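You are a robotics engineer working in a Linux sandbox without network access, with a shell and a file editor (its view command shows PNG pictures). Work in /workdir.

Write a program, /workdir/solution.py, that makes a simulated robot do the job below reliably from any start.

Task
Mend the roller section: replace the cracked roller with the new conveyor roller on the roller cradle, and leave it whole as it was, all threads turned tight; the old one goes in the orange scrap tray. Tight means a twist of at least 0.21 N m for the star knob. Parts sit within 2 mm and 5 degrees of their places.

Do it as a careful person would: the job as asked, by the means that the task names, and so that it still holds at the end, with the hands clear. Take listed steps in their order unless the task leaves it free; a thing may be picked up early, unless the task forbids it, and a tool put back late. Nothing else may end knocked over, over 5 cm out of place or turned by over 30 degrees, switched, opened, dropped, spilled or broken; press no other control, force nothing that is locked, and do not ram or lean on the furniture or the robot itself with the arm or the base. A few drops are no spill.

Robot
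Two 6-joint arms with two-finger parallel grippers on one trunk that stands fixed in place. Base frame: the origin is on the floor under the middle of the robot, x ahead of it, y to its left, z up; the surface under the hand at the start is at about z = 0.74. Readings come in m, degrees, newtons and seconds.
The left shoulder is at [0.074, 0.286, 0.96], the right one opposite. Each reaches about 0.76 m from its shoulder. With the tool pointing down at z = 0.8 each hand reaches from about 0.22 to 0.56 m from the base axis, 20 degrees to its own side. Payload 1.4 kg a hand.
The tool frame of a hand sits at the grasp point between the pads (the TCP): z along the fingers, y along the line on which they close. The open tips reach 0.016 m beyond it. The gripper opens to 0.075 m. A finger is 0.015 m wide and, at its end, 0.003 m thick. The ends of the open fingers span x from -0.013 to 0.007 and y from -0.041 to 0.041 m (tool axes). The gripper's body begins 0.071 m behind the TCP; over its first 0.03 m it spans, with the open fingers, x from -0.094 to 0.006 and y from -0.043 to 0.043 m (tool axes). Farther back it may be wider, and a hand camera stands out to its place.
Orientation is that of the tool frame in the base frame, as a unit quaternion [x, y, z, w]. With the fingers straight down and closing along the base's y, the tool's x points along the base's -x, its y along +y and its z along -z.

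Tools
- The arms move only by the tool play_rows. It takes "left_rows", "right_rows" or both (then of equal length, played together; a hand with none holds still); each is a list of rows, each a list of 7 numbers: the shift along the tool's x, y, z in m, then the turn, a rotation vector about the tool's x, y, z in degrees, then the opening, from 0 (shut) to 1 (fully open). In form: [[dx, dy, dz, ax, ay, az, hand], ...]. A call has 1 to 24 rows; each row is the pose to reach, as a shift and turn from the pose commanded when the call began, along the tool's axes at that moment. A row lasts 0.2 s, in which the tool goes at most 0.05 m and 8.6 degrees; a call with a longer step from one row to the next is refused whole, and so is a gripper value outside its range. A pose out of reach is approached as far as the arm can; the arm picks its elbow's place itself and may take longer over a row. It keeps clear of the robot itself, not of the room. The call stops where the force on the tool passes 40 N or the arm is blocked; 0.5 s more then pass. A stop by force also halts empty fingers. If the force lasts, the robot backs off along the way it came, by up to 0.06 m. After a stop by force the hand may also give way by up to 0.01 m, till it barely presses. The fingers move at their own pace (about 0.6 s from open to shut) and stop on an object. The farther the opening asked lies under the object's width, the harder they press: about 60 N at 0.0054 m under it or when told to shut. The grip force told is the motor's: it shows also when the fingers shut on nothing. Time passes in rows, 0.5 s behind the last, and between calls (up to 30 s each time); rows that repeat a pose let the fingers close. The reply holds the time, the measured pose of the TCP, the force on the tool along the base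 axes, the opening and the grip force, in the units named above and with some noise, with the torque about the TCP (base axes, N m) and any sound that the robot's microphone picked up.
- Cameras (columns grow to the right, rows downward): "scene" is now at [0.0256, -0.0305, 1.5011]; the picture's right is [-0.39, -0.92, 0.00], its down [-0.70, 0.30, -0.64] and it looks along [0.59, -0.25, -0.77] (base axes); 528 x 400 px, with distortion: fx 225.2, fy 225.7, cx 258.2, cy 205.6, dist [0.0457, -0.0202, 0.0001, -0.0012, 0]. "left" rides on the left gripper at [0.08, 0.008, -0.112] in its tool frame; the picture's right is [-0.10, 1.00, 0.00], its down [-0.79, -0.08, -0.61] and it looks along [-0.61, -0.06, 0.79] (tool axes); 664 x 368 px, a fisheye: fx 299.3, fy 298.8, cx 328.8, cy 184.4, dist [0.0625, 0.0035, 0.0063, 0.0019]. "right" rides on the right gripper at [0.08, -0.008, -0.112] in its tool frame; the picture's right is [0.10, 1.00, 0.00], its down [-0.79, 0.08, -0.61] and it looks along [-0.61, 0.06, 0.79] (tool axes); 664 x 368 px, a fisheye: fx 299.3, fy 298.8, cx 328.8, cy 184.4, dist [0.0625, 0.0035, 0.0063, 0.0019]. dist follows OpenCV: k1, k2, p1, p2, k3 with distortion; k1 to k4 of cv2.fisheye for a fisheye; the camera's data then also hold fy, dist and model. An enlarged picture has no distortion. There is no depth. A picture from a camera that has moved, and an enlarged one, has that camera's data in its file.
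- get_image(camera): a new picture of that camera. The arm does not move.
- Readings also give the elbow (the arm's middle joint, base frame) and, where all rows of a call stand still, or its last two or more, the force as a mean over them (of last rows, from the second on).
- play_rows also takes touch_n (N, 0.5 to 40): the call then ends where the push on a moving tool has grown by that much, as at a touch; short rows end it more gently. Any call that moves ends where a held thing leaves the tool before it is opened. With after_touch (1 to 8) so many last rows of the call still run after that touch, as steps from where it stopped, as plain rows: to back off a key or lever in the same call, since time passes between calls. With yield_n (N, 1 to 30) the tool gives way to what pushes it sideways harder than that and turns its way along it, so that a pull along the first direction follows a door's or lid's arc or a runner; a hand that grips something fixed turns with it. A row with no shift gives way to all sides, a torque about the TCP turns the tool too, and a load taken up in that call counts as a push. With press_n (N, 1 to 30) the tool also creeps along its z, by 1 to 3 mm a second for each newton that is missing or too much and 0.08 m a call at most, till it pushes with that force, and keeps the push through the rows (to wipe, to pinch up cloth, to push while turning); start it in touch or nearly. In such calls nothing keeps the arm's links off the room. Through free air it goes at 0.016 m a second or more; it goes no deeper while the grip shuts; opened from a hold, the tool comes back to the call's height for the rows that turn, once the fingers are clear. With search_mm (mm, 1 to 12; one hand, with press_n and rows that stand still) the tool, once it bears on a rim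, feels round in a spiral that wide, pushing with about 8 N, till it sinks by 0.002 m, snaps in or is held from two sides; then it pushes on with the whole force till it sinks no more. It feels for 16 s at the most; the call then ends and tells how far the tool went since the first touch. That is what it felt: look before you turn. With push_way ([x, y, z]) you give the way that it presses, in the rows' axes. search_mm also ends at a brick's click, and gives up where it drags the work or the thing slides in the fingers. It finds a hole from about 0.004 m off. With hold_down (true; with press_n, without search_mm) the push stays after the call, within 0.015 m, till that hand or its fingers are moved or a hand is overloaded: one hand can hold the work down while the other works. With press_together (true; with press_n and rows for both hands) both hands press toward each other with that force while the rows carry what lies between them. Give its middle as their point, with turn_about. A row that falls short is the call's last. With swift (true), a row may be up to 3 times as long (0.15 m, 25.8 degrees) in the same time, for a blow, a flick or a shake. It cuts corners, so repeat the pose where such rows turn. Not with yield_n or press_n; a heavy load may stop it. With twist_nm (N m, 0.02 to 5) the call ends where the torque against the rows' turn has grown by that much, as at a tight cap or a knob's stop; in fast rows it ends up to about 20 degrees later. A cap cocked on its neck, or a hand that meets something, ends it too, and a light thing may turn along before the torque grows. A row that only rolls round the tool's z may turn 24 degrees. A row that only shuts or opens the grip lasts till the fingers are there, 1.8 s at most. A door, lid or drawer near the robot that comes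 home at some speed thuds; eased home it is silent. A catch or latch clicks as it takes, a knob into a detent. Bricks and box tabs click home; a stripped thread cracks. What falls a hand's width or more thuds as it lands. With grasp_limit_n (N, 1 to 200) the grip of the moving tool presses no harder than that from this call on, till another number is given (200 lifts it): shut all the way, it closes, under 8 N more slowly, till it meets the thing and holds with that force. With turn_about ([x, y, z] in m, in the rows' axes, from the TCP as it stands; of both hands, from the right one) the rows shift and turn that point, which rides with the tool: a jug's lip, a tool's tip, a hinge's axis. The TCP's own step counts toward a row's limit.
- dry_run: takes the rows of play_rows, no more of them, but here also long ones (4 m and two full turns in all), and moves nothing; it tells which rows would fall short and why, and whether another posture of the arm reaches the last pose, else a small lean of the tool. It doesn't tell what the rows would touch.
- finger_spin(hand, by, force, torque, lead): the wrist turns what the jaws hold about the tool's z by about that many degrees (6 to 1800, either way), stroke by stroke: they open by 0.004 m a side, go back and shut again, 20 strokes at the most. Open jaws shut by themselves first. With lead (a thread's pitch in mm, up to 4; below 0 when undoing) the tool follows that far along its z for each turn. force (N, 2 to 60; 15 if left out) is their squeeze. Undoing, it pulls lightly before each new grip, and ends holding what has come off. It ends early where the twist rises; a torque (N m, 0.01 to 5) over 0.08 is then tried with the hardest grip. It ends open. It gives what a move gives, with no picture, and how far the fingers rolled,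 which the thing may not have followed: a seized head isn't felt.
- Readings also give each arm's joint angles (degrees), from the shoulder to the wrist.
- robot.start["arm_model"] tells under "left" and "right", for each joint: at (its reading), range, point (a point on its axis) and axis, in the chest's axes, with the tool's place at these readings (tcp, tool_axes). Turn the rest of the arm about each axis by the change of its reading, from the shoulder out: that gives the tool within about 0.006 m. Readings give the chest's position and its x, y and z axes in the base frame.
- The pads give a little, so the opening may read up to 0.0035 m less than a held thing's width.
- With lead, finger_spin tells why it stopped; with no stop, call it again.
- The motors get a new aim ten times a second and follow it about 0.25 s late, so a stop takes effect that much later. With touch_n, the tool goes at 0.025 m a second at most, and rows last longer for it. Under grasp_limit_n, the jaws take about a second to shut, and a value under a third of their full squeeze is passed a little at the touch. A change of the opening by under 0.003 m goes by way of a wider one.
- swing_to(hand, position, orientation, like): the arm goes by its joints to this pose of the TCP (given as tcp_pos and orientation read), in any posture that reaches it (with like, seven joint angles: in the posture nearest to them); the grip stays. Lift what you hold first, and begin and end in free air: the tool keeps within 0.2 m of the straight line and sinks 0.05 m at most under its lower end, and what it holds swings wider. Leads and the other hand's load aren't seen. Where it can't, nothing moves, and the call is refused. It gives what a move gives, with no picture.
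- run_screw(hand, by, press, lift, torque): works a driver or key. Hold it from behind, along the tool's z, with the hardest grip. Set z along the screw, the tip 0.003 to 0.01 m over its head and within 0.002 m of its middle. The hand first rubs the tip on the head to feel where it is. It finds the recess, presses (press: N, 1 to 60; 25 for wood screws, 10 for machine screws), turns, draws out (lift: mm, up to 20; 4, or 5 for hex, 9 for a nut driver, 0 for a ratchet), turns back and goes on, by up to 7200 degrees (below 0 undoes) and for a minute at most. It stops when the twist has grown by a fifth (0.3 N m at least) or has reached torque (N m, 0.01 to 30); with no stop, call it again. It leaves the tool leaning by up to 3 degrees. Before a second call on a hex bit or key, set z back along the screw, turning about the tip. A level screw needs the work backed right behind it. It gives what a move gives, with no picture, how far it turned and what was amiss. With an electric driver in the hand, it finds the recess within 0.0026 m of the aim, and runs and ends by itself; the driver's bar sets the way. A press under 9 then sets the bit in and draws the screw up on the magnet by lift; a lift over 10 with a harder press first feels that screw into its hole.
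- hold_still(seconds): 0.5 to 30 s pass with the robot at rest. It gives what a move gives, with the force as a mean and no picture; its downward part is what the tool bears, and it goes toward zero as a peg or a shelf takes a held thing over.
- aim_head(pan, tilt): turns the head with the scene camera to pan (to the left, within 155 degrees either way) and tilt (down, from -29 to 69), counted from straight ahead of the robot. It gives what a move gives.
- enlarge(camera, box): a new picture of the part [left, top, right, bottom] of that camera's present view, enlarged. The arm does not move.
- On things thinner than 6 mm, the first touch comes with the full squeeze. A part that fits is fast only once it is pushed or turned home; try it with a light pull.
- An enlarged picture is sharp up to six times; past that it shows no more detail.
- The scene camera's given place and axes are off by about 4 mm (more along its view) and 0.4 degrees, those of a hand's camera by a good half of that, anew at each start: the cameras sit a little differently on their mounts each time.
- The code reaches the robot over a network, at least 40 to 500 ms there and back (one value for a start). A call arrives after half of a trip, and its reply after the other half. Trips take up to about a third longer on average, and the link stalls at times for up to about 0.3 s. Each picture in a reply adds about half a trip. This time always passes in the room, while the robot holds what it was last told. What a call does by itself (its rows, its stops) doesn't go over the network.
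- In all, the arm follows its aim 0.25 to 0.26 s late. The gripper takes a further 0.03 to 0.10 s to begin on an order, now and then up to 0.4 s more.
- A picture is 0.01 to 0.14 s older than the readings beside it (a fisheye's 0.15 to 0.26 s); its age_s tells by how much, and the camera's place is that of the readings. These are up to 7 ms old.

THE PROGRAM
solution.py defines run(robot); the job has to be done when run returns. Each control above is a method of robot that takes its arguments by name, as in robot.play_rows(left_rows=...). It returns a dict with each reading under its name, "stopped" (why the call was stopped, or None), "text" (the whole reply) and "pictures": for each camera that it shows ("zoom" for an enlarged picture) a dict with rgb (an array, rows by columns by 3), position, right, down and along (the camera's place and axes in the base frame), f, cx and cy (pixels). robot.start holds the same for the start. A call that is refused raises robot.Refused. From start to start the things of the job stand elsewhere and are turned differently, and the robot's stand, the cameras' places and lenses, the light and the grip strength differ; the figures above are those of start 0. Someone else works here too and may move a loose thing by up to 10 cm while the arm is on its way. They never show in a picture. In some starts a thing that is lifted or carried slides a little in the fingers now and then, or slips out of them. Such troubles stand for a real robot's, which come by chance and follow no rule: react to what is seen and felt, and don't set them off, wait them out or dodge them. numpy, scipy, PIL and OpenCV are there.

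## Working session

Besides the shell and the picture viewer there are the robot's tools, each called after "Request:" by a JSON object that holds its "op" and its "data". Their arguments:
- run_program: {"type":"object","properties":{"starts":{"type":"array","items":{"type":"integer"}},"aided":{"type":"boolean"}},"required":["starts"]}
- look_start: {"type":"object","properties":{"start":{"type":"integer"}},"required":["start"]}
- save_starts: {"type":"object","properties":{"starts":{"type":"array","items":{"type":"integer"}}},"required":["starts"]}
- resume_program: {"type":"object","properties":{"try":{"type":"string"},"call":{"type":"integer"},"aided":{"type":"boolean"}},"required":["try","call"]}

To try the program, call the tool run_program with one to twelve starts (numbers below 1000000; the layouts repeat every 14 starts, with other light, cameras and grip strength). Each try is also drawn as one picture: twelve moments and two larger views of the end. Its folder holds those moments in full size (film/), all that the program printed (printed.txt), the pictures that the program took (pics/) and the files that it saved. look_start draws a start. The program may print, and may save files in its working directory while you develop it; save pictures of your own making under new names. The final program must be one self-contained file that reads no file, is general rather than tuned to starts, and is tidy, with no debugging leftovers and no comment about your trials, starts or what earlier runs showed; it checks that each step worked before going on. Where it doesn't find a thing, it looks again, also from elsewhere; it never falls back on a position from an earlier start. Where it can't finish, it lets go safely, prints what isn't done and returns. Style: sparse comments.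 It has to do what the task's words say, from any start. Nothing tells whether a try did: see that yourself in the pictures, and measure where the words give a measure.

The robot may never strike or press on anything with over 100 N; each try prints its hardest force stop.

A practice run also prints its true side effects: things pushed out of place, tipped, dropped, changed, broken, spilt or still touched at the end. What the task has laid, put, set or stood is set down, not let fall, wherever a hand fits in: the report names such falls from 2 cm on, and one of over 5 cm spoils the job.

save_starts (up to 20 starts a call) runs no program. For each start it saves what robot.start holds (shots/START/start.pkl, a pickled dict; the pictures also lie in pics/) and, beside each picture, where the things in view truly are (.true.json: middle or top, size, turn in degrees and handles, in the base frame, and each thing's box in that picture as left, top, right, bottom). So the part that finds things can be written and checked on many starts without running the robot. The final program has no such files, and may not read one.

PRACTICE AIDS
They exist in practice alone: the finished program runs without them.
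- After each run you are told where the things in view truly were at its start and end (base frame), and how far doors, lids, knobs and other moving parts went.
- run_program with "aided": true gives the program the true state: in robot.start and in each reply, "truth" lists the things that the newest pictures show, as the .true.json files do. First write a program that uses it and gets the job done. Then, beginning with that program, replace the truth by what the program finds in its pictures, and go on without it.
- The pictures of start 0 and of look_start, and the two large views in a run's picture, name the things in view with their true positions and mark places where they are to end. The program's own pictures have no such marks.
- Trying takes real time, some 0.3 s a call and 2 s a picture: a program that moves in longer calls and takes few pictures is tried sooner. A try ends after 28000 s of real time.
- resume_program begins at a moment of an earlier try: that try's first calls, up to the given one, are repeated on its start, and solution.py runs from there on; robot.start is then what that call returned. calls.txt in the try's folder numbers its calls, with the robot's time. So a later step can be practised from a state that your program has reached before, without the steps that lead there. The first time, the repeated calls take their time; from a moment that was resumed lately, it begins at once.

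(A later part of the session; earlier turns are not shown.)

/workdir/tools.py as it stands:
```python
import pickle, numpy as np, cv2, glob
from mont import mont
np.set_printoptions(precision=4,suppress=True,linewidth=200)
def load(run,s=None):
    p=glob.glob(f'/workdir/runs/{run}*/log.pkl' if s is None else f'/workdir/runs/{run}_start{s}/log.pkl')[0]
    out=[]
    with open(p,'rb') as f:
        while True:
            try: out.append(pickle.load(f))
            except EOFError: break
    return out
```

```bash
cd /workdir; cat src/e_bench.py src/f_handling.py
```

```text
# The bench

def candidates(part, view, middle, radius, count):
    """Level poses round middle at which the view shows a patch like the part."""
    reach = radius + part.half[0] + 0.04
    plan = Plan(view, middle[2], middle[:2] - reach, middle[:2] + reach, 0.002 if radius < 0.2 else 0.004)
    colour = np.clip(plan.logs @ part.colour, 0, 0.6)
    near = norm(plan.points - middle, axis=-1) < radius
    half = np.minimum(part.half[:2], [0.05 if part.half[0] < 0.07 else 1, 1])
    yaws = np.arange(0, 180, 1 + 0.4 // part.half[0]) if part.long else [0]
    found = plan.peaks(lambda yaw: plan.bar(colour, half, yaw, 0.8 * part.half[2]) * near,
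                       yaws, count, part.half[0] + 0.02)
    return [T for score, T in found if score > max(0.08, 0.5 * found[0][0])]


def attitudes(part, T, eye):
    """Groups of poses in which a part may lie that the eye sees at T."""
    spins = [turn(Z, a) for a in ((-8, -4, 0, 4, 8) if part.long else (0, 15, 30, 45))]
    if not part.fallen:
        return [[frame(Z * z) @ T @ spin for spin in spins for z in (-0.006, 0, 0.006)]]
    ray = unit(T[:3, 3] - eye)
    places = [eye + ray * (z - eye[2]) / ray[2] for z in TABLE + part.half[2] + np.arange(0, 0.085, 0.012)]
    if part.long:
        groups = [[level(frame(R=np.c_[T[:3, 0] + ray * k, Y, Z])) @ spin for k in ks for spin in spins]
                  for ks in ((0,), (0.2, 0.4, 0.6), (-0.2, -0.4, -0.6))]
        if part.bar:
            groups.append([R @ turn(X, 90) for R in groups[0]])
    else:
        groups = [spins, [turn(X, 180) @ spin for spin in spins],
                  [turn(Z, a) @ turn(Y, 90) @ turn(Z, 30) for a in range(0, 360, 20)]]
    return [[frame(place) @ R for place in places for R in group] for group in groups]


def fit_part(part, view, T):
    """The match of a part that lies at about T."""
    matches = []
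    tilt = 1.5 if not part.fallen else 10 if part.long else 3
    for poses in attitudes(part, T, view.pose[:3, 3]):
        M, shift = best_shift(view, [inv(view.pose) @ P for P in poses], part.edges, 24, 2)
        match = Match([(view, part.edges)], frame(R=rot([-shift[1], shift[0], 0])) @ M,
                      spread([8, 8, 5], [tilt, tilt, 8]), 5)
        whole = match.count / len(part.edges(inv(match.M)[:3, 3]))
        match.merit = (match.share + 0.5 * whole) * (match.share > 0.55 and whole > 0.25)
        match.pose = view.pose @ match.M
        if match.pose[2, 2] > 0.9 or part.long and abs(poses[0][2, 1]) < 0.7:
            match.pose = level(match.pose, part.long)
        dev_fit("find " + part.name, view, match, part.edges)  #dev
        matches.append(match)
    return max(matches, key=lambda match: match.merit * (1 - min(0.07, 6 * abs(match.pose[2, 3] - TABLE - 0.011))))


class Bench:
    """What the head camera shows."""
    HEAD = [(-20, 58), (10, 55), (-45, 55)]
    LOW, HIGH, CELL = np.array([-0.4, -0.65]), np.array([0.4, 0.65]), 0.004

    def __init__(self, robot):
        self.robot = robot
        self.correction = np.eye(4)
        self.view = self.section = self.cracked = None
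        self.parts, self.fields = [], {}
        self.rollers, self.near_rail = {}, True

    def fittings(self):
        return [RAILS[1], KNOBS[1], *[BODIES[i] for i in self.rollers]]

    def masked(self, view, part):
        """The view without what could be taken for the part."""
        boxes = self.fittings() if part.fallen else WHOLE
        return view.without(*[corners(middle, half, 5) for middle, half in boxes],
                            *[other.solid(other.pose, 5) for other in self.parts if other is not part])

    def spot(self, part, view, radius):
        """Where a hand's view shows the part, near where it was, or None."""
        view = self.masked(view, part)
        matches = [fit_part(part, view, part.pose)]
        if matches[0].merit < 1:
            matches += [fit_part(part, view, T) for T in candidates(part, view, part.pose[:3, 3], radius, 3)]
        best = max(matches, key=lambda match: match.merit)
        return best.pose if best.merit else None

    def look(self, pan, tilt):
        self.robot.aim_head(pan=pan, tilt=tilt)
        self.view = View(self.robot.get_image(camera="scene")["pictures"]["scene"])
        self.view.pose = self.correction @ self.view.given

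    def zoom(self, middle, radius):
        size = np.array(self.view.mask.shape[::-1])
        half = size / size[1] * self.view.focal[0] * radius / norm(middle - self.view.pose[:3, 3])
        half = np.maximum(half, size / 12)
        at = np.clip(self.view.project(middle), half, size - half)
        box = np.r_[at - half, at + half].astype(int).tolist()
        view = View(self.robot.enlarge(camera="scene", box=box)["pictures"]["zoom"])
        view.pose = self.correction @ view.given
        return view

    def find_section(self):
        model = section_edges({}, True)
        for head in self.HEAD:
            self.look(*head)
            plan = Plan(self.view, BENCH_HEIGHT - TABLE + 0.02, (0.2, -0.6), (0.8, 0.6), 0.004)

            def rails(yaw):
                across, along = plan.axes(0.19, yaw)
                off = abs(across - RAIL_X)
                on = (off < 0.008) & (along < 0.15)
                beside = (abs(off - 0.029) < 0.011) & (along < 0.15)
                beyond = (off < 0.012) & (abs(along - 0.169) < 0.011)
                return plan.mean(plan.light, 1.0 * on)[0] - plan.mean(plan.light, 1.0 * (beside | beyond))[0]

            for _, T in plan.peaks(rails, np.arange(-45, 46, 3)):
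                view = self.zoom(T[:3, 3], 0.18)
                poses = [inv(view.pose) @ T @ lying(0, 0, z - 0.02, a)
                         for a in range(-2, 3) for z in (-0.02, 0, 0.02)]
                M, shift = best_shift(view, poses, model, 24, 2)
                match = Match([(view, model)], frame((*shift * M[2, 3], 0)) @ M, spread(20, [0.4, 0.4, 3]), 6)
                dev_fit("section", view, match, model)  #dev
                if match.share > 0.75:
                    return self.take_section(view, match)
        raise Trouble("the roller section is not in sight")

    def take_section(self, view, match):
        seen = view.given @ match.M
        self.section, self.correction = level(seen, False), inv(seen)
        for v in (view, self.view):
            v.pose = self.correction @ v.given
        tops = np.array([apply(slot_pose(i), corners((0, 0, 0.011), (0.03, 0.004, 0), 5)) for i in range(6)])
        colours = np.median(np.log(view.sample(view.project(tops)) + 4), axis=1)
        odd = (np.median(colours, axis=0) - colours) @ BLUE
        if odd.max() < 0.3:
            raise Trouble("no cracked roller is in sight")
        self.cracked = int(odd.argmax())
        self.rollers = {i: TAN if i == self.cracked else BLUE for i in range(6)}

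    def find(self, part):
        """Searches round the part's last place, then the whole bench; tells whether it is in sight."""
        areas = [((0, 0), 0.6)] if part.pose is None else [(part.pose[:2, 3], 0.18), ((0, 0), 0.6)]
        for head in [None] + self.HEAD:
            if head:
                self.look(*head)
            for middle, radius in areas:
                found = candidates(part, self.masked(self.view, part), np.r_[middle, TABLE + part.half[2]], radius, 5)
                guesses = [(part.home, GOOD_FIT)] if part.fallen else []
                guesses += [(T, 0) for T in found if norm(apply(self.section, T[:3, 3]) - SHOULDERS, axis=1).min() < 0.75]
                best, most = None, 0
                for T, least in guesses:
                    match = fit_part(part, self.masked(self.zoom(T[:3, 3], part.half[0] + 0.03), part), T)
                    if match.merit > max(least, most):
                        best, most = match.pose, match.merit
                    if most > GOOD_FIT:
                        break
                if most:
                    part.seen_at(best)
                    dev_log("found", part.name, dev_pose(part.pose), "up %.2f" % part.pose[2, 2], part.fallen, most)  #dev
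                    return True
        return False

    def filled(self, tray):
        """Whether something the size of a roller lies in the tray."""
        view = self.zoom(tray.pose[:3, 3], 0.11)
        inside = apply(tray.pose, corners((0, 0, tray.half[2]), (0.075, 0.045, 0), 24))
        orange = np.log(view.sample(view.project(inside)[None])[0] + 4) @ ORANGE
        dev_log("filled", np.mean(orange < 0.5 * np.median(orange)), np.median(orange))  #dev
        return np.mean(orange < 0.5 * np.median(orange)) > 0.06

    def map_clutter(self):
        """Notes where things stand that are none of the known parts, and which are tall."""
        view = self.view.without(*[corners(middle, np.add(half, 0.003)) for middle, half in WHOLE + [FLANGE]],
                                 *[part.solid(part.pose) for part in self.parts])
        plan = Plan(self.view, TABLE, self.LOW, self.HIGH, self.CELL)
        slope = np.hypot(*[cv2.Sobel(plan.logs, -1, *d) / 8 for d in ((1, 0), (0, 1))]).max(-1)
        busy = (slope > 0.05) | (norm(plan.logs - plan.light[..., None], axis=-1) > 0.17) | ~plan.seen
        busy = cv2.morphologyEx(busy.astype(np.uint8), cv2.MORPH_CLOSE, np.ones((3, 3)))
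        labels = cv2.connectedComponents(1 - busy, connectivity=4)[1]
        near = (norm(plan.points[..., :2], axis=-1) < 0.3) & (labels > 0)
        low = (labels != np.bincount(labels[near]).argmax()) & (view.sees(view.project(plan.points)) | ~plan.seen)
        low = cv2.morphologyEx(low.astype(np.uint8), cv2.MORPH_OPEN, np.ones((4, 4))) > 0
        tall = low & (plan.points[..., 0] > -0.2)
        eye = view.pose[:3, 3]
        for z in np.arange(0.02, 0.2, 0.02):
            behind = eye + (plan.points - eye) * (eye[2] - TABLE) / (eye[2] - TABLE - z)
            tall &= low[self.cells(behind)]
        for top, taken in ((TABLE + 0.035, low), (0.5, tall)):
            outside, inside = (cv2.distanceTransform(a.astype(np.uint8), cv2.DIST_L2, 3) for a in (~taken, taken))
            self.fields[top] = (outside - inside) * self.CELL

    def cells(self, points):
        i = np.rint((np.clip(points[..., :2], self.LOW, self.HIGH - 2 * self.CELL) - self.LOW) / self.CELL)
        return i[..., 1].astype(int), i[..., 0].astype(int)

    def clearance(self, points, but=None):
        """How far the points keep from everything on the bench but that part."""
        boxes = [*WALLS, FLANGE, *self.fittings(), *([RAILS[0], KNOBS[0]] if self.near_rail else [STUD])]
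        gaps = [np.maximum(field[self.cells(points)], points[:, 2] - top) for top, field in self.fields.items()]
        return min(np.min(gaps), box_distance(points, boxes),
                   box_distance(apply(self.section, points), ROBOT_BOXES),
                   *[part.distance(points) for part in self.parts if part is not but])
# Picking up and setting down

def backed(pose, by):
    return pose @ frame(-Z * by)


def over_stud(z, yaw):
    return frame((-RAIL_X, 0, z)) @ down(yaw)


def raised(pose, z):
    return frame(Z * max(0, z - pose[2, 3])) @ pose


def grip_pose(part, T, yaw=0, pitch=0, roll=0, offset=0, short=0):
    """A grip on a part at T, by short less deep than the surface under it allows."""
    tips = apply(down(0, pitch, roll), np.vstack(gripper_solids(part.width + 0.004)[:2]))
    height = (part.gap + short - part.half[2] - tips[:, 2].min()) / np.cos(roll * DEG)
    return T @ turn(Z, yaw) @ turn(X, roll) @ frame((offset, 0, height)) @ down(0, pitch)


def grip_options(part):
    """Grips, each as its cost and the arguments of grip_pose."""
    if part.bar:
        return [(abs(pitch) / 5 + yaw / 30 + abs(offset) * 300, yaw, pitch, 0, offset, 0.003 * (part.pose[2, 2] < 0.7))
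                for yaw in (0, 180) for pitch in (0, 15, -15, 30) for offset in (0, 0.025, -0.025)]
    if part.long:
        offsets = (-0.005, -0.022, 0.012, 0.028, -0.036) if part.fallen else (-0.005, -0.022, 0.012)
        return [(abs(pitch - PITCH) / 10 + (roll / 8) ** 2 + abs(offset + 0.005) * 50 + short * 500,
                 yaw, pitch, roll, offset, short)
                for yaw in (0, 180) for pitch in (PITCH, 15, 35, 0, -20, 45) for offset in offsets
                for roll in (0, -8, 8, -15, 15, -22, 22, -30, 30) for short in ((0, 0.005) if part.fallen else (0,))]
    top = part.pose[:3, 2]
    if top[2] > 0.7:
        return [(abs(yaw) / 60, yaw) for yaw in range(-150, 151, 30)]
    # A knob that is not upright is gripped leaning, to be laid down leaning the other way.
    toward = np.arctan2(top[1], top[0]) / DEG
    yaws = range(-180, 180, 30) if top[2] < -0.7 else [toward]
    return [(8 * (lean == 0), yaw + flip, lean, 0, -lean * 0.00013)
            for yaw in yaws for flip, most in zip((0, 180), LEANS) for lean in (most, 0)]


class Handler:
    HAND_OVER = (-0.15, 0.22)

    def __init__(self, robot):
        self.hands = self.right, self.left = Hand(robot, "right"), Hand(robot, "left")
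        self.bench = Bench(robot)

    def gate(self, hand):
        """The pose by which a hand leaves the bench and comes back to it."""
        return inv(hand.section) @ frame((0.31, 0.38 * hand.sign, 0.96)) @ down(20 * hand.sign)

    def park(self, hand):
        if not hand.parked:
            if self.bench.fields:
                self.travel(hand, self.gate(hand))
            hand.drive(hand.route(inv(hand.section) @ frame((0.12, 0.6 * hand.sign, 0.98)) @ down(75 * hand.sign)))
            hand.parked = True

    def travel(self, hand, goal):
        """Goes to the goal by the first way that keeps clear of everything."""
        if hand.parked:
            hand.parked = False
            hand.drive(hand.route(self.gate(hand)))
        start = hand.pose
        points = hand_points(hand.opening)
        if hand.part:
            points = np.vstack([points, hand.part.solid(hand.seat, 9)])
        ways = [[goal]]
        for z in (0.03, 0.07, 0.12):
            ends = raised(start, z), raised(goal, z)
            inner = nudge(ends[0], diff(ends[1], ends[0]) * [0.5, 0.5, 0.5, 0, 0, 0])
            inner = frame(inner[:3, 3] - 0.06 * X) @ down(0, 15)
            ways += [[*ends, goal], [ends[0], inner, ends[1], goal]]
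        best, most = None, -np.inf
        for way in filter(None, (hand.route(*goals) for goals in ways)):
            swept = [apply(hand.corrected(q), points) for q in way]
            gaps = np.array([min(self.bench.clearance(p), p[:, 2].min() - TABLE) for p in swept])
            merit = -np.sum(np.minimum(gaps - 0.015, 0) ** 2) ** 0.5
            if merit > most + 0.003:
                best, most = way, merit
            if merit > -0.003:
                break
        dev_log("travel", hand.side, dev_pose(goal @ np.diag([-1., 1, -1, 1])), "merit mm", most * 1000)  #dev
        hand.drive(best)

    def sight(self, hand, view=None):
        view = view or hand.look()
        rest = view.without(hand.part.solid(hand.held, 5)) if hand.part else view
        seen = hand.sight(rest, section_edges(self.bench.rollers, self.bench.near_rail))
        view.pose = rest.pose
        return seen

    def align(self, hand, goal, within=0.0008):
        """Brings the hand to goal(), which is taken anew after each picture."""
        for _ in range(4):
            hand.settle(goal(), within)
            view = hand.look()
            if hand.part:
                hand.inspect(view)
            seen = self.sight(hand, view)
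            if seen and norm(diff(goal(), hand.pose)[:3]) < 2 * within:
                return hand.settle(goal(), within)
            if not seen:
                hand.shift((0.004, -0.004, 0.004))
        if not seen:
            raise Trouble(f"the {hand.side} camera does not make out the work")

    def use(self, hand):
        """Clears the bench for a hand; the first time, learns its errors from views of the section."""
        self.park(self.hands[hand is self.right])
        if hand.awake:
            return
        if hand is self.right:
            poses = [frame((-0.1, -0.04, 0.12)) @ down(0), over_stud(0.08, 60), over_stud(0.07, 120),
                     over_stud(0.08, -30), over_stud(0.07, -90)]
        else:
            poses = [frame((-0.1, 0.15, 0.12)) @ down(-65, 15), frame((-0.11, 0.12, 0.1)) @ down(-30, 20),
                     frame((-0.08, 0.14, 0.09)) @ down(10, 20)]
        calibrated = False
        for pose in filter(lambda pose: hand.slack(pose) > 5, poses):
            self.travel(hand, pose)
            calibrated = calibrated or hand.calibrate()
            hand.awake |= calibrated and self.sight(hand)
        if not hand.awake:
            raise Trouble(f"the {hand.side} camera does not make out the section")

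    def grips(self, hand, part):
        """The cost and pose of the best grip on a part that the arm can reach and look along."""
        points = hand_points(part.width + 0.012)
        sightline = np.linspace(hand.mount[:3, 3] - Z * LOOK, np.zeros(3), 20)
        best = (np.inf, None)
        for cost, *angles in sorted(grip_options(part)):
            if cost >= best[0]:
                break
            pose = grip_pose(part, part.stance(), *angles)
            stages = pose, frame(Z * 0.025) @ pose, backed(pose, HOVER), backed(pose, 0.025)
            swept = np.vstack([apply(P, points) for P in stages])
            gap = min(self.bench.clearance(swept, part), swept[:, 2].min() - TABLE + 0.016)
            cost += (max(0, 0.015 - gap) / 0.006) ** 2 + 30 * max(0, 0.001 - gap) / 0.003
            cost += 20 * (box_distance(apply(hand.section @ pose, sightline), ROBOT_BOXES) < 0.01)
            if cost < best[0] and (slack := hand.slack(pose)) > 4:
                slack = min(slack, *map(hand.slack, stages[1:3]))
                cost += (max(0, 20 - slack) / 8) ** 2
                if slack > 4 and cost < best[0]:
                    best = (cost, pose)
                    dev_best = (np.array(angles) * [1, 1, 1, 1000, 1000][:len(angles)], "gap", gap * 1000, "slack", slack)  #dev
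        dev_log("grip plan", hand.side, part.name, best[0], *(dev_best if best[1] is not None else ()))  #dev
        return best

    def plan_grip(self, hand, part):
        pose = self.grips(hand, part)[1]
        if pose is None:
            raise Trouble(f"the {part.name} is out of reach of the {hand.side} arm")
        return pose

    def see(self, hand, part, radius):
        """Finds the part anew in the hand's picture; tells how far that moved it."""
        view = hand.look()
        self.sight(hand, view)
        if hand.part:
            view.hide(hand.part.solid(hand.held, 5))
        pose = self.bench.spot(part, view, radius)
        if pose is None:
            raise Trouble(f"the {part.name} is not where it was")
        before = part.stance()
        part.seen_at(pose)
        change = diff(part.stance(), before)
        dev_log("see", part.name, dev_pose(part.pose), "up %.2f" % part.pose[2, 2])  #dev
        return norm(change[:3]) + part.half[0] * norm(change[3:])

    def sits(self, hand, part):
        """Whether a picture shows the part in its place in the section."""
        pose = part.home
        for shift in (Z * 0.05, X * -0.02, Y * 0.02):
            hand.shift(shift, step=0.015)
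            view = hand.look()
            self.sight(hand, view)
            match = max((Match([(view, part.edges)], inv(view.pose) @ pose @ turn(Z, a), spread(3, [1, 3, 5]), 6)
                         for a in ([0] if part.long else range(0, 60, 15))), key=lambda match: match.count)
            off = inv(pose) @ view.pose @ match.M
            dev_fit("sits " + part.name, view, match, part.edges)  #dev
            dev_log("  off", diff(off, np.eye(4)) * MM_DEG)  #dev
            if match.share > 0.45 and norm(off[:3, 3]) < 0.005 and (not part.long or off[0, 0] > np.cos(3 * DEG)):
                return True
        return False

    def fetch(self, hand, part):
        """Picks a part up; where it lies badly for that hand, the other brings it over."""
        other = self.hands[hand is self.right]
        cost = self.grips(hand, part)[0]
        if cost > 40 and self.grips(other, part)[0] < cost / 2:
            self.pick(other, part)
            self.set_aside(other, self.HAND_OVER, (0, 30, 60, 90, -30, -60), hand)
        self.pick(hand, part)

    def drag(self, hand, part):
        """Draws a part away from the near wall, with the fingertips on its top."""
        pose = frame(part.pose[:3, 3] + Z * (part.half[2] + 0.016) - X * 0.002) @ down(90)
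        hand.width = 0.002
        self.travel(hand, backed(pose, HOVER))
        hand.move(backed(pose, 0.006), 0.01)
        hand.settle(backed(pose, 0.006))
        hand.touching = True
        for by in (-Z * 0.022, -X * 0.055, Z * 0.06):
            hand.shift(by, step=0.008)
        part.pose = frame(-X * 0.04) @ part.pose
        hand.open(part.width + 0.03)

    def pick(self, hand, part):
        self.use(hand)
        hand.open(part.width + 0.03)
        pose = self.plan_grip(hand, part)
        self.travel(hand, backed(pose, next(by for by in (LOOK, 0.08, HOVER) if hand.slack(backed(pose, by)) > 4)))
        self.see(hand, part, 0.14)
        for _ in range(4):
            if part.bar and -RAIL_X - 0.03 < part.pose[0, 3] < -RAIL_X and part.pose[2, 3] < -0.02:
                self.drag(hand, part)
            pose = self.plan_grip(hand, part)
            relative = inv(part.stance()) @ pose
            self.travel(hand, backed(pose, HOVER))
            if self.see(hand, part, 0.12) < 0.012:
                break
        else:
            raise Trouble(f"the {part.name} does not lie still")
        pose = part.stance() @ relative
        hand.width = part.width + 0.014
        hand.move(backed(pose, 0.025))
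        hand.settle(backed(pose, 0.025), 0.0015)
        hand.move(pose, 0.01)
        hand.settle(pose, 0.0015)
        hand.grasp(part, part.stance() if part.long else part.pose, 30)
        self.bench.parts.remove(part)
        uphill = part.pose[:3, 0] * np.clip(0.1 * part.pose[2, 0], -0.03, 0.03)
        hand.shift(Z * 0.025 + uphill * (part.fallen and part.long), step=0.01)
        hand.touching = False
        hand.inspect(hand.look())

    def free_place(self, hand, wish, yaws, taker):
        """A place and heading for the held part on the bench near wish, handy for the taker."""
        part = hand.part
        points = hand_points(part.width + 0.016)
        steps = np.arange(-0.26, 0.261, 0.01)
        places = np.array([(wish[0] + x, wish[1] + y, TABLE + part.half[2]) for x in steps for y in steps])

        def handy(T):
            poses = [grip_pose(part, T, yaw, PITCH * part.long) for yaw in (0, 180)] if taker else []
            return not taker or any(self.bench.clearance(apply(P, points)) > 0.008 and taker.slack(P) > 15
                                    for P in poses)

        def crowding(points):
            return (max(0, 0.02 - self.bench.clearance(points)) / 0.005) ** 2

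        best = (np.inf, None)
        for yaw in yaws:
            origin = hand.holding((0, 0, 0), yaw)
            own = part.solid(origin @ hand.seat, 9)
            body = np.vstack([apply(origin, points), own])
            costs = 30 * norm(places[:, :2] - wish, axis=1) + abs(yaw - yaws[0]) / 30
            for i in np.argsort(costs):
                if costs[i] >= best[0]:
                    break
                if costs[i] + crowding(body[::23] + places[i]) >= best[0]:
                    continue
                cost = costs[i] + crowding(body + places[i])
                cost += sum((max(0, 0.04 - other.distance(own + places[i])) / 0.012) ** 2 for other in self.bench.parts)
                pose = frame(places[i]) @ origin
                if cost < best[0] and hand.slack(pose) > 15 and handy(pose @ hand.seat):
                    best = (cost, (places[i], yaw))
        dev_log("free place", part.name, best[0], *([best[1][0] * 1000, best[1][1]] if best[1] is not None else []))  #dev
        if best[1] is None:
            raise Trouble(f"there is no room for the {part.name}")
        return best[1]

    def lay(self, hand, pose):
        """Sets the held part down by touch, lets go and backs off."""
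        part = hand.part
        hand.move(frame(Z * 0.008) @ pose, 0.015)
        hand.touching = True
        hand.shift(-Z * 0.022, step=0.004, touch_n=3)
        if hand.pose[2, 3] > pose[2, 3] + 0.012:
            raise Trouble(f"something is in the way of the {part.name}")
        part.pose, part.fallen = level(hand.held, part.long), hand.held[2, 2] < 0.9 or not part.long and part.fallen
        hand.open(part.width + 0.012)
        self.bench.parts.append(part)
        hand.move(backed(hand.commanded(), HOVER), 0.015)

    def set_aside(self, hand, wish, yaws, taker=None):
        part = hand.part
        place = self.free_place(hand, wish, yaws, taker)
        self.travel(hand, frame(Z * 0.03) @ hand.holding(*place))
        hand.inspect(hand.look())
        self.lay(hand, hand.holding(*place))
        self.see(hand, part, 0.1)
```

```bash
cd /workdir; cat src/g_job.py src/dev.py src/x9.py; cat ev.sh lg.sh st.sh
```

```text
# The job

class Job(Handler):
    STROKE = (-90, 120)
    GRIP_Z = KNOB_Z + 0.011
    TWIST = 0.42

    def __init__(self, robot):
        super().__init__(robot)
        self.robot = robot
        roller = (0.06, ROLLER_R, ROLLER_R)
        self.new = Part("new roller", roller, roller_edges(BLUE), BLUE)
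        self.old = Part("cracked roller", roller, roller_edges(TAN), TAN)
        self.knob = Part("star knob", (0.016, 0.0155, 0.01), knob_edges, DARK)
        self.rail = Part("guide rail", RAIL_HALF, rail_edges, BRIGHT, 0.005)
        self.tray = Part("scrap tray", (0.085, 0.055, 0.0175), tray_edges, ORANGE)
        self.scrapped = False

    def survey(self):
        for hand in self.hands:
            self.park(hand)
        self.bench.find_section()
        self.left.section = self.right.section = self.bench.section
        self.old.home = self.new.home = slot_pose(self.bench.cracked)
        self.rail.home, self.knob.home = rail_seat(-1), frame((-RAIL_X, 0, KNOB_Z))
        for part in (self.old, self.rail, self.knob):
            part.pose, part.fitted = part.home, True
        self.take_stock()

    def take_stock(self):
        """Looks from the head where the loose things are."""
        for hand in self.hands:
            self.park(hand)
        self.bench.look(*Bench.HEAD[0])
        parts = self.tray, self.new, self.old, self.rail, self.knob
        for part in parts:
            if part is self.old and not part.fitted and (self.scrapped or self.bench.filled(self.tray)):
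                self.scrapped = True
            elif part.fitted and not part.fallen:
                continue
            elif self.bench.find(part):
                part.fitted = part.at_home()
            elif not part.fitted:
                raise Trouble(f"the {part.name} is not in sight")
            part.fallen &= not part.fitted
        self.bench.parts = [part for part in parts if not part.fitted and not (part is self.old and self.scrapped)]
        self.bench.map_clutter()

    def stroke(self, start, end, z, bias, step, **options):
        n = int(np.ceil(abs(end - start) / step))
        poses = [over_stud(z + bias * min(1, i / 3), start + (end - start) * i / n) for i in range(1, n + 1)]
        return self.right.follow(poses + poses[-1:], **options)

    def regrip(self, start, end, z, force, look):
        hand = self.right
        hand.move(over_stud(z, start))
        hand.open(0.046)
        self.stroke(start, end, z, 0, 22, swift=True)
        self.grip_knob(z, end, force, look)

    def grip_knob(self, z, yaw, force, look):
        if look:
            self.align(self.right, lambda: over_stud(z, yaw), 0.001)
        self.right.settle(over_stud(z, yaw), 0.002)
        self.right.grasp(self.knob, frame((-RAIL_X, 0, z - self.GRIP_Z + KNOB_Z)), force)

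    def carry_clear(self, by):
        """Takes a part that has come off straight away from the section."""
        hand = self.right
        hand.touching = False
        hand.shift(-X * by, step=0.03)
        hand.inspect(hand.look())

    def unscrew(self):
        hand, (low, high), z = self.right, self.STROKE, self.GRIP_Z
        hand.width = 0.046
        self.travel(hand, over_stud(0.07, low))
        hand.move(over_stud(z, low), 0.01)
        self.grip_knob(z, low, 60, True)
        for count in range(1, 25):
            before = hand.pose[2, 3]
            self.stroke(low, high, z, 0.01, 15, swift=True)
            if hand.pose[2, 3] > before + 0.0045:
                hand.shift(Z * 0.008, step=0.004)
                if hand.pose[2, 3] > before + 0.011:
                    self.knob.fitted = False
                    hand.move(over_stud(0.066, high), 0.01)
                    return self.carry_clear(0.07)
            z = min(z + 0.00058, self.GRIP_Z + 0.006)
            self.regrip(high, low, z, 25, count % 4 == 0)
        raise Trouble("the star knob does not come off")

    def lift_rail(self):
        hand, rail = self.right, self.rail
        T = frame((-RAIL_X, 0, max(rail.pose[2, 3], RAIL_HALF[2])), rail.pose[:3, :3])
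        pose = grip_pose(rail, T)
        hand.width = 0.034
        self.travel(hand, backed(pose, 0.04))
        self.align(hand, lambda: backed(pose, 0.025), 0.001)
        hand.move(pose, 0.01)
        hand.settle(pose, 0.001)
        hand.grasp(rail, T, 60)
        rail.fitted = self.bench.near_rail = False
        if not hand.creep(hand.holding(T[:3, 3], heading(T)), Z, lambda: hand.held[2, 3] > 0.05, 0.006):
            hand.move(pose, 0.005)
            hand.open(0.034)
            rail.fallen = True
            raise Trouble("the guide rail does not come off")
        self.carry_clear(0.065)

    def tilted(self, angle, out, up=0):
        """The tool's pose for a roller with its near end raised, drawn out along its axis."""
        pivot = frame(X * 0.054)
        roller = slot_pose(self.bench.cracked) @ pivot @ turn(Y, angle) @ inv(pivot) @ frame(-X * out)
        return frame(Z * up) @ roller @ inv(self.right.seat)

    def draw_out(self, roller):
        hand = self.right
        pose = grip_pose(roller, roller.home, 0, PITCH, 0, -0.005)
        hand.width = 0.04
        self.travel(hand, frame(Z * 0.06) @ pose)
        self.align(hand, lambda: frame(Z * 0.028) @ pose, 0.001)
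        hand.move(pose, 0.01)
        hand.settle(pose, 0.001)
        hand.grasp(roller, roller.home, 30)
        roller.fitted = False
        self.bench.rollers.pop(self.bench.cracked, None)
        way = [(3, 0), (6, 0.001), (9, 0.002), (12, 0.003), (12, 0.008), (12, 0.014), (12, 0.02),
               (12, 0.02, 0.01), (12, 0.02, 0.02), (12, 0.02, 0.03)]
        hand.follow([self.tilted(*step) for step in way for _ in range(2)])
        self.carry_clear(0.15)

    def take(self, part):
        """Gets a part into the right hand, from the section or from wherever it lies."""
        if not part.fitted:
            return self.fetch(self.right, part)
        self.use(self.right)
        if part is self.knob:
            self.unscrew()
        elif part is self.rail:
            self.lift_rail()
        else:
            self.draw_out(part)

    def take_well(self, part, well, put_aside):
        """Takes a part, and grips it anew on the bench till it is held well."""
        for _ in range(6):
            self.take(part)
            if well():
                return
            put_aside()
        raise Trouble(f"the {part.name} does not lie so that it can be fitted")

    def knob_aside(self):
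        self.set_aside(self.right, (-0.2, -0.03), (0, 45, -45, 90, -90))

    def rail_aside(self):
        if abs(self.right.seat[1, 2]) > 0.7:
            self.set_aside(self.right, (-0.13, 0), (-90, -60, -120, -30, 0, 30, 60, 90, 120))
        else:
            self.set_aside(self.right, (-0.13, 0), (90, 75, 105))

    def take_knob(self):
        self.take_well(self.knob, lambda: self.right.seat[2, 2] < -0.97, self.knob_aside)

    def take_rail(self):
        self.take_well(self.rail, lambda: self.right.seat[2, 2] < -0.8 and abs(self.right.seat[0, 3]) < 0.015,
                       self.rail_aside)

    def take_knob_off(self):
        self.take_knob()
        self.knob_aside()

    def take_rail_off(self):
        self.take_rail()
        self.rail_aside()

    def take_old_out(self):
        self.take(self.old)
        self.set_aside(self.right, self.HAND_OVER, (0, 30, 60, 90), self.left)

    def scrap_old(self):
        hand = self.left

        def place():
            return apply(self.tray.pose, (0, 0, ROLLER_R - 0.0135)), (heading(self.tray.pose) + 90) % 180 - 90

        if self.scrapped:
            return
        self.fetch(hand, self.old)
        for _ in range(4):
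            middle, yaw = place()
            self.travel(hand, lying(*middle + Z * 0.07, yaw) @ frame(-X * 0.075) @ down(0, 15))
            if self.see(hand, self.tray, 0.14) < 0.02:
                self.travel(hand, frame(Z * 0.05) @ hand.holding(*place()))
                if self.see(hand, self.tray, 0.14) < 0.02:
                    break
        else:
            raise Trouble("the scrap tray does not stand still")
        self.lay(hand, hand.holding(*place()))
        self.take_stock()
        if not self.scrapped:
            raise Trouble("the cracked roller is not in the scrap tray")

    def fits_in(self):
        """Whether the fingers keep clear of the section with the roller held as it is."""
        boxes = [*WALLS, RAILS[1], KNOBS[1], STUD]
        poses = [self.tilted(*step) for step in ((0, 0), (13, 0), (13, 0.02))]
        return inv(self.right.seat)[2, 3] < 0.011 and all(
            self.right.slack(pose) > 8 and box_distance(apply(pose, hand_points(0.04)), boxes) > 0.005 for pose in poses)

    def feel_in(self, start, way, across, arrived):
        """Edges the held part in from start(); where it stalls, tries again a little to the side."""
        hand = self.right
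        for i in range(28):
            if i % 14 == 0:
                self.align(hand, start, 0.001)
            elif i % 2 == 0:
                hand.inspect(hand.look())
            pose = frame(np.sqrt(i) * (np.cos(2.4 * i) * across[0] + np.sin(2.4 * i) * across[1])) @ start()
            hand.settle(pose, 0.001)
            went = hand.creep(pose, way, arrived)
            dev_log("  hop", i, went, apply(hand.held, X * 0.06 * (hand.part is self.new)) * 1000)  #dev
            if went:
                return
            hand.move(pose, 0.005)
            hand.touching = False
        raise Trouble(f"the {hand.part.name} does not go into its place")

    def leave(self):
        """Lets go of a part in its place, and checks that it stays there."""
        hand = self.right
        part = hand.part
        hand.open(part.width + 0.014)
        part.pose = part.home
        part.fitted = self.sits(hand, part)
        part.fallen = not part.fitted
        if part.fallen:
            raise Trouble(f"the {part.name} does not sit in its place")

    def put_new_in(self):
        hand = self.right
        self.take_well(self.new, self.fits_in, lambda: self.set_aside(hand, (-0.15, -0.18), (0, -30, 30)))
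        self.travel(hand, self.tilted(13, 0.017, 0.06))
        self.align(hand, lambda: self.tilted(13, 0.017, 0.03), 0.0015)
        hand.move(self.tilted(13, 0.016), 0.01)
        self.feel_in(lambda: self.tilted(13, 0.016, -0.0002), unit(X - 0.1 * Z), (Y * 0.0004, Z * 0.0008),
                     lambda: apply(hand.held, X * 0.06)[0] > 0.0545)
        hand.follow([self.tilted(angle, -0.003) for angle in (12, 11, 10, 9, 8, 6, 4, 2)]
                    + [self.tilted(0, -0.001)] + [self.tilted(0, 0, -0.004)] * 2)
        dev_log("  down", dev_pose(hand.held))  #dev
        if hand.held[2, 3] > AXLE_Z + 0.0045 or abs(hand.held[0, 3]) > 0.005:
            hand.follow([self.tilted(*step) for step in ((4, 0), (8, 0), (12, 0), (13, 0.01), (13, 0.02), (13, 0.02))])
            raise Trouble("the new roller does not go down into its slots")
        self.leave()
        self.bench.rollers[self.bench.cracked] = BLUE

    def put_rail_on(self):
        hand = self.right
        self.take_rail()

        def at(z, yaw=0):
            return lying(-RAIL_X, 0, z, 90 + yaw) @ inv(hand.seat)

        self.travel(hand, at(0.06))
        self.feel_in(lambda: at(0.049), -Z, (X * 0.0005, Y * 0.0007), lambda: hand.held[2, 3] < 0.037)
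        for yaw in (0, 0.5, -0.5, 1, -1, 1.6, -1.6):
            hand.move(at(0.028, yaw), 0.005)
            if hand.creep(at(0.028, yaw), -Z, lambda: hand.held[2, 3] < 0.013, 0.004):
                break
            dev_log("  pins", dev_pose(hand.held))  #dev
        else:
            raise Trouble("the guide rail does not go onto its pins")
        hand.shift(-Z * 0.004)
        dev_log("  pressed", dev_pose(hand.held))  #dev
        hand.move(at(RAIL_HALF[2] - 0.002))
        self.leave()
        self.bench.near_rail = True

    def start_knob(self):
        hand, (low, high) = self.right, self.STROKE
        self.take_knob()

        def at(z, yaw=high):
            return hand.holding((-RAIL_X, 0, z), yaw)

        self.travel(hand, at(0.07))
        across = turn(Z, high)[:3, :2].T * [[0.0007], [0.00045]]
        self.feel_in(lambda: at(0.049), -Z, across, lambda: hand.held[2, 3] < 0.0395)
        hand.shut(10)
        hand.follow([at(0.032, yaw) for yaw in np.linspace(high, low, 28)[1:]])
        dev_log("  started", dev_pose(hand.held))  #dev
        self.knob.pose, self.knob.fitted, self.knob.fallen = self.knob.home, True, False

    def put_knob_on(self):
        hand, (low, high), z = self.right, self.STROKE, self.GRIP_Z + 0.005
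        if self.knob.fitted:
            self.use(hand)
            hand.width = 0.046
            self.travel(hand, over_stud(0.075, low))
        else:
            self.start_knob()
        for count in range(20):
            self.regrip(low, high, z, 10, count % 4 == 0)
            if self.stroke(high, low, z, -0.005 if count < 3 else -0.002, 8.3, twist_nm=0.12):
                dev_log("  strokes", count)  #dev
                return self.leave()
            z = max(z - 0.00058, self.GRIP_Z)
        raise Trouble("the star knob does not run down its thread")

    def tighten(self, side):
        """Turns a seated knob on in small steps till the twist is well over what is asked."""
        hand, lean = self.right, 30 * (side > 0)

        def at(yaw, up=0):
            return lying(side * RAIL_X, 0, self.GRIP_Z + up, yaw) @ frame(-X * 0.012 * np.sin(lean * DEG)) @ down(0, lean)

        self.use(hand)
        hand.width = 0.046
        self.travel(hand, at(20, 0.035))
        self.align(hand, lambda: at(45, 0.025), 0.001)
        for _ in range(4):
            hand.move(at(45), 0.01)
            hand.settle(at(45))
            hand.grasp(self.knob, frame((side * RAIL_X, 0, KNOB_Z)), 60)
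            twists = [0, 0]
            for yaw in range(42, -19, -3):
                hand.follow([at(yaw)] * 2)
                twists.append(hand.moment[2])
                if tight := np.mean(twists[-3:]) > self.TWIST:
                    break
            dev_log("  twists", np.array(twists[2:]) * 100)  #dev
            hand.move(at(yaw + 3))
            hand.open(0.046)
            if tight:
                return hand.shift(Z * 0.04)
        raise Trouble("a star knob does not get tight")

    def let_go(self):
        """Frees the hands after a mishap: what they hold is set down on the bench."""
        for hand in self.hands:
            if hand.parked or not self.bench.fields:
                continue
            if not hand.part or hand.part.fitted:
                hand.open(min(OPEN, hand.opening + 0.015))
            hand.move(frame(Z * 0.04) @ hand.pose, 0.01)
            hand.touching = False
            if hand.part:
                hand.inspect(hand.look())
                self.set_aside(hand, (-0.17, 0.1 * hand.sign), (0, 90, 45, -45))
            self.park(hand)

    def attempt(self, step):
        for tries in range(6):
            try:
                if tries:
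                    self.let_go()
                    if step != self.survey:
                        self.take_stock()
                return step()
            except (Trouble, self.robot.Refused) as trouble:
                dev_log("TROUBLE", trouble)  #dev
                if tries == 5:
                    raise

    def run(self):
        steps = [("find the section, the new roller and the tray", self.survey),
                 ("take the star knob off", self.take_knob_off),
                 ("take the guide rail off", self.take_rail_off),
                 ("take the cracked roller out", self.take_old_out),
                 ("lay it in the scrap tray", self.scrap_old),
                 ("put the new roller in", self.put_new_in),
                 ("put the guide rail on", self.put_rail_on),
                 ("screw the star knob on", self.put_knob_on),
                 ("tighten it", lambda: self.tighten(-1)),
                 ("tighten the far star knob", lambda: self.tighten(1))]
        for i, (_, step) in enumerate(steps):
            try:
                self.attempt(step)
            except (Trouble, self.robot.Refused) as trouble:
                print(f"Stopped because {trouble}. Not done:", "; ".join(name for name, _ in steps[i:]))
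                break
        for _ in range(2):
            try:
                return self.let_go()
            except (Trouble, self.robot.Refused) as trouble:
                print("The hands are not clear:", trouble)


def run(robot):
    robot = Logged(robot)  #dev
    Job(robot).run()
import pickle as _pickle
MM_DEG = np.repeat([1000, 1 / DEG], 3)
np.set_printoptions(precision=1, suppress=True, linewidth=200, floatmode="fixed")
_DEV = {"n": 0, "t": 0, "txt": None, "pk": None, "fit": 0, "truth": None}
def dev_log(*a):
    if _DEV["txt"] is None: print(*a); return
    print("[%d %.0f]" % (_DEV["n"], _DEV["t"]), *[("%.2f" % x if isinstance(x, float) else x) for x in a], file=_DEV["txt"], flush=True)
def dev_note(k, v):
    if _DEV["pk"]: _pickle.dump(("note", k, v), _DEV["pk"]); _DEV["pk"].flush()
def dev_pose(T):
    return "%s y%.1f p%.1f r%.1f" % (T[:3, 3] * 1000, heading(T), np.arcsin(np.clip(T[2, 0], -1, 1)) / DEG, np.arcsin(np.clip(T[2, 1], -1, 1)) / DEG)
def dev_play(h, r, base, options):
    n = h.side
    dev_log(n[0], dev_pose(h.pose @ np.diag([-1., 1, -1, 1])), "lag", diff(h.read, base) * MM_DEG, "F", h.force, "Mz %.2f" % h.moment[2],
            "w %.1f/%.0f" % (h.opening * 1000, r[n + "_grip_force"]), " ".join("%s=%s" % kv for kv in options.items()), (r["stopped"] or "")[:110],
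            *[l for l in r["text"].split("\n") if "sound" in l or "heard" in l])
def dev_fit(what, view, match, model):
    _DEV["fit"] += 1
    dev_log("fit#%d" % _DEV["fit"], what, "%.2f/%d" % (match.share, match.count))
    if _DEV["pk"]:
        p, u, nn, c = visible(view, match.M, model)
        ok = np.zeros(len(u), bool)
        if len(u):
            d, w = nearest_edges(view, u, nn, c, 1.5); ok = (abs(d) < .8) & (w > .3)
        dev_note("fit", (_DEV["fit"], what, view.number, u.astype(np.float32), ok, match.M, view.pose, np.packbits(view.mask)))
class Logged:
    def __init__(s, robot):
        s.r = robot; s.start = robot.start; s.Refused = robot.Refused
        _DEV["pk"] = open("log.pkl", "wb"); _DEV["txt"] = open("log.txt", "w")
        _pickle.dump(("start", {}, dict(robot.start)), _DEV["pk"])
    def __getattr__(s, k):
        fn = getattr(s.r, k)
        def call(**kw):
            out = fn(**kw); _DEV["n"] += 1; _DEV["t"] = out.get("t", _DEV["t"]); _DEV["truth"] = out.get("truth", _DEV["truth"])
            for p in out["pictures"].values(): p["number"] = _DEV["n"]
            _pickle.dump((k, kw, dict(out)), _DEV["pk"]); _DEV["pk"].flush()
            return out
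        return call

_DROP = {}
def dev_drop(h, aims):
    """Practice only: lets the held part fall after _DROP[name][0] m of way."""
    plan = _DROP.get(h.part.name) if h.part else None
    if not plan or h.part.fitted and h.part.name != "star knob":
        h.gone = 0; return
    if h.part.fitted: h.gone = 0.008; return
    last = h.command
    for k, T in enumerate(aims):
        step = norm(T[:3, 3] - last[:3, 3]); h.gone = getattr(h, "gone", 0) + step; before, last = last, T
        if h.gone > plan[0]:
            T = nudge(before, diff(T, before) * np.clip(1 - (h.gone - plan[0]) / (step + 1e-9), 0, 1))
            part = h.part; d = plan.pop(0); h.part = None; h.gone = 0
            if d < 1:
                h.play(aims[:k] + [T]); dev_log("DROP", part.name, dev_pose(h.held))
                h.width = OPEN * 0.8; h.play([h.command]); h.width = 0; h.part = part; h.play([h.command])
            h.part = part; return
def run(robot):
    robot = Logged(robot)
    rng = np.random.default_rng(int(robot.start["pictures"]["scene"]["rgb"].sum()))
    job = Job(robot)
    def inject(step, name, low, high):
        f = getattr(job, step); todo = [rng.uniform(low, high)]
        def g():
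            if todo: _DROP[name] = [todo.pop()]
            f(); _DROP.pop(name, None)
        setattr(job, step, g)
    if rng.random() < 0.5: inject("take_knob_off", "star knob", 0.016, 0.08)
    else: inject("put_knob_on", "star knob", 0.02, 0.2)
    if rng.random() < 0.6: inject("take_rail_off", "guide rail", 0.05, 0.085)
    else: inject("put_rail_on", "guide rail", 0.08, 0.19)
    if rng.random() < 0.4: inject("take_old_out", "cracked roller", 0.045, 0.3)
    else: inject("put_new_in", "new roller", 0.03, 0.35)
    job.run()
#!/bin/bash
# ev.sh RUN START : events
grep -E 'DROP|TROUBLE|found|see |grip plan|free place|filled|hop [0-9]+ True|strokes' runs/$1_start$2/log.txt | sed -E 's/^\[([0-9]+) [0-9]+\] +/\1 /; s/ +/ /g; s/\[ /[/g; s/\.0\b//g; s/cracked roller/old/; s/new roller/new/; s/star knob/knob/; s/guide rail/rail/; s/scrap tray/tray/' | grep -vE "found (tray|new)|filled" | awk -v a=${3:-0} -v b=${4:-9999} '$1>=a&&$1<=b' | cut -c1-${5:-110}
#!/bin/bash
# lg.sh RUN START FROM TO : compact log
awk -v a=$3 -v b=$4 '{n=substr($1,2)+0; if(n>=a&&n<=b) print}' runs/$1_start$2/log.txt | sed -E 's/^\[([0-9]+) [0-9]+\]/\1/; s/ +/ /g; s/\[ /[/g; s/grasp_limit_n/G/; s/stopped in row/STOP/; s/\(right hand\)//' | cut -c1-${5:-150}
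#!/bin/bash
for d in runs/$1_start*; do echo "${d##*start}: $(grep -E 'hop [0-9]+ True|pins|strokes|TROUBLE' $d/log.txt | sed -E 's/^\[([0-9]+) [0-9]+\] +/\1 /; s/ +/ /g; s/ True//; s/\[ /[/' | cut -c1-60 | head -${2:-9} | tr '\n' '|')"; done
```

```bash
cd /workdir; cat replay.py; cat t30.py; ./ev.sh 027 6 | head -40; echo; ./ev.sh 027 12 | head -70
```

```text
"""job(run,start) -> Job after survey, from logged replies"""
from tools import load
import numpy as np,solution as S
from solution import *
S.dev_fit=lambda *a:None; S.dev_play=lambda *a:None
class Done(Exception): pass
class R:
    class Refused(Exception): pass
    def __init__(s,L): s.start=L[0][2]; s.L=[x for x in L[1:] if x[0]!='note']; s.i=0
    def __getattr__(s,k):
        def f(**kw):
            if s.i>=len(s.L) or s.L[s.i][0]!=k: raise Done(k,s.i)
            s.i+=1; return s.L[s.i-1][2]
        return f
def job(run,s,quiet=True):
    L=load(run,s); j=Job(R(L)); lg=S.dev_log
    if quiet: S.dev_log=lambda *a:None
    j.survey(); S.dev_log=lg; return j
from replay import *
import time
for s in (9,11,6,4,1,3,5,8):
    j=job('026',s); h=j.right; b=j.bench; r=j.rail; r.fitted=b.near_rail=False
    j.knob.pose=frame((-.2,-.03,-.04)); b.parts.append(j.knob)
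    r.pose=lying(-.12,0,-.041,90)@turn(X,90); r.fallen=True
    c,pose=j.grips(h,r); h.part=r; h.seat=inv(pose)@r.stance()@turn(X,-90)
    t=time.time()
    try:
        pl=j.free_place(h,(-0.13, 0), (-90, -60, -120, -30, 0, 30, 60, 90, 120),None); P=h.holding(*pl)
        print(s,'seat z',h.seat[:3,2],'tool z',P[:3,2]*10,'part z',(P@h.seat)[:3,2]*10,'slack',h.slack(P),h.slack(backed(P,.05)),'clear',b.clearance(apply(P,hand_points(.034)))*1000,'low',(apply(P,hand_points(.02))[:,2].min()-r.solid(P@h.seat)[:,2].min())*1000,time.time()-t)
    except Trouble as e: print(s,e)
88 DROP knob [-108.2 -0.3 52.6] y-150.2 p0 r0.2
90 TROUBLE the knob slipped out of the fingers
100 found knob [-109.1 0.1 -38.2] y-129.4 p0 r0 up 1.00 True 1.35
100 grip plan right knob 65.37 [120] gap -4.30 slack 31.89
100 grip plan left knob inf
101 grip plan right knob 65.37 [120] gap -4.30 slack 31.89
104 see knob [-106.8 -2.4 -33] y173 p0 r0 up 1.00
104 grip plan right knob 47.49 [0] gap -2.86 slack 41.62
106 see knob [-107.8 0.2 -39.6] y172.8 p0 r0 up 1.00
115 TROUBLE the right arm stopped in row 1 (right hand): the force on the tool passed its limit at 40 N (the r
125 found knob [-109.1 0.1 -38.1] y-129.4 p0 r0 up 1.00 True 1.35
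125 grip plan right knob 65.17 [120] gap -4.28 slack 31.91
125 grip plan left knob inf
126 grip plan right knob 65.17 [120] gap -4.28 slack 31.91
129 see knob [-107.5 -2.6 -33.1] y173.2 p0 r0 up 1.00
129 grip plan right knob 39.59 [0] gap -2.14 slack 41.78
131 see knob [-108.9 0.1 -39.3] y172.3 p0 r0 up 1.00
140 TROUBLE the right arm stopped in row 1 (right hand): the force on the tool passed its limit at 40 N (the r
150 found knob [-109 0.3 -37.9] y-129.4 p0 r0 up 1.00 True 1.30
150 grip plan right knob 65.83 [120] gap -4.34 slack 31.90
150 grip plan left knob inf
151 grip plan right knob 65.83 [120] gap -4.34 slack 31.90
154 see knob [-107.5 -2.5 -33.2] y173.5 p0 r0 up 1.00
154 grip plan right knob 40.33 [0] gap -2.21 slack 41.76
156 see knob [-108.8 0.2 -39.3] y172.4 p0 r0 up 1.00
165 TROUBLE the right arm stopped in row 1 (right hand): the force on the tool passed its limit at 40 N (the r
175 found knob [-109.1 0.2 -37.7] y-129.3 p0 r0 up 1.00 True 1.30
175 grip plan right knob 64.64 [120] gap -4.24 slack 31.90
175 grip plan left knob inf
176 grip plan right knob 64.64 [120] gap -4.24 slack 31.90
179 see knob [-107.6 -2.5 -33.7] y172.5 p0 r0 up 1.00
179 grip plan right knob 38.84 [0] gap -2.07 slack 41.84
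181 see knob [-108.9 0.2 -39.4] y172.6 p0 r0 up 1.00
191 TROUBLE the right hand missed the knob
201 found knob [-109.1 0.2 -37.7] y-129.2 p0 r0 up 1.00 True 1.33
201 grip plan right knob 64.47 [120] gap -4.22 slack 31.89
201 grip plan left knob inf
202 grip plan right knob 64.47 [120] gap -4.22 slack 31.89
205 see knob [-107.9 -2.2 -35] y172.1 p0 r0 up 1.00
205 grip plan right knob 38.57 [0] gap -2.05 slack 42.05

102 DROP knob [-99.1 0.7 54.3] y-150.3 p-0.1 r-0.2
104 TROUBLE the knob slipped out of the fingers
114 found knob [-133.1 62.9 -31.2] y138.8 p-0.6 r-0.3 up -1.00 True 1.44
114 grip plan right knob 0.00 [60 43 0 -5.6] gap 15.32 slack 29.59
115 grip plan right knob 0.00 [60 43 0 -5.6] gap 15.32 slack 29.59
118 see knob [-122.4 71.9 -48.9] y146.7 p-0.1 r-3.1 up -1.00
118 grip plan right knob 2.83 [30 43 0 -5.6] gap 4.90 slack 22.59
120 see knob [-129.2 63.2 -40.5] y135.1 p0.7 r0.2 up -1.00
120 grip plan right knob 0.49 [60 43 0 -5.6] gap 10.82 slack 30.07
122 TROUBLE the knob is not where it was
132 found knob [-130.4 62.1 -36.6] y138.6 p0.1 r-1 up -1.00 True 1.44
132 grip plan right knob 0.17 [60 43 0 -5.6] gap 12.52 slack 29.93
133 grip plan right knob 0.17 [60 43 0 -5.6] gap 12.52 slack 29.93
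136 see knob [-126.7 63.1 -41.7] y145.4 p0.1 r-0.9 up -1.00
136 grip plan right knob 1.06 [60 43 0 -5.6] gap 8.81 slack 30.61
138 TROUBLE the knob is not where it was
148 found knob [-133.4 63.2 -30.1] y138.6 p-0.7 r-0.2 up -1.00 True 1.44
148 grip plan right knob 0.00 [60 43 0 -5.6] gap 15.69 slack 29.67
149 grip plan right knob 0.00 [60 43 0 -5.6] gap 15.69 slack 29.67
152 see knob [-122.2 72.9 -49] y138.5 p-0.3 r-2.8 up -1.00
152 grip plan right knob 2.68 [30 43 0 -5.6] gap 5.18 slack 22.61
154 see knob [-126.7 62.6 -40.1] y142.9 p0.5 r-2.2 up -1.00
154 grip plan right knob 1.03 [60 43 0 -5.6] gap 8.90 slack 30.01
156 see knob [-125.7 64 -41.7] y140.6 p-0.2 r-3.3 up -1.00
162 free place knob 2.10 [-270 -30 -40] 0
166 TROUBLE something is in the way of the knob
168 free place knob 2.70 [-260 -100 -40] 0
172 TROUBLE something is in the way of the knob
174 free place knob 2.70 [-260 -100 -40] 0
178 TROUBLE something is in the way of the knob
180 free place knob 2.70 [-260 -100 -40] 0
186 free place knob 2.70 [-260 -100 -40] 0
```

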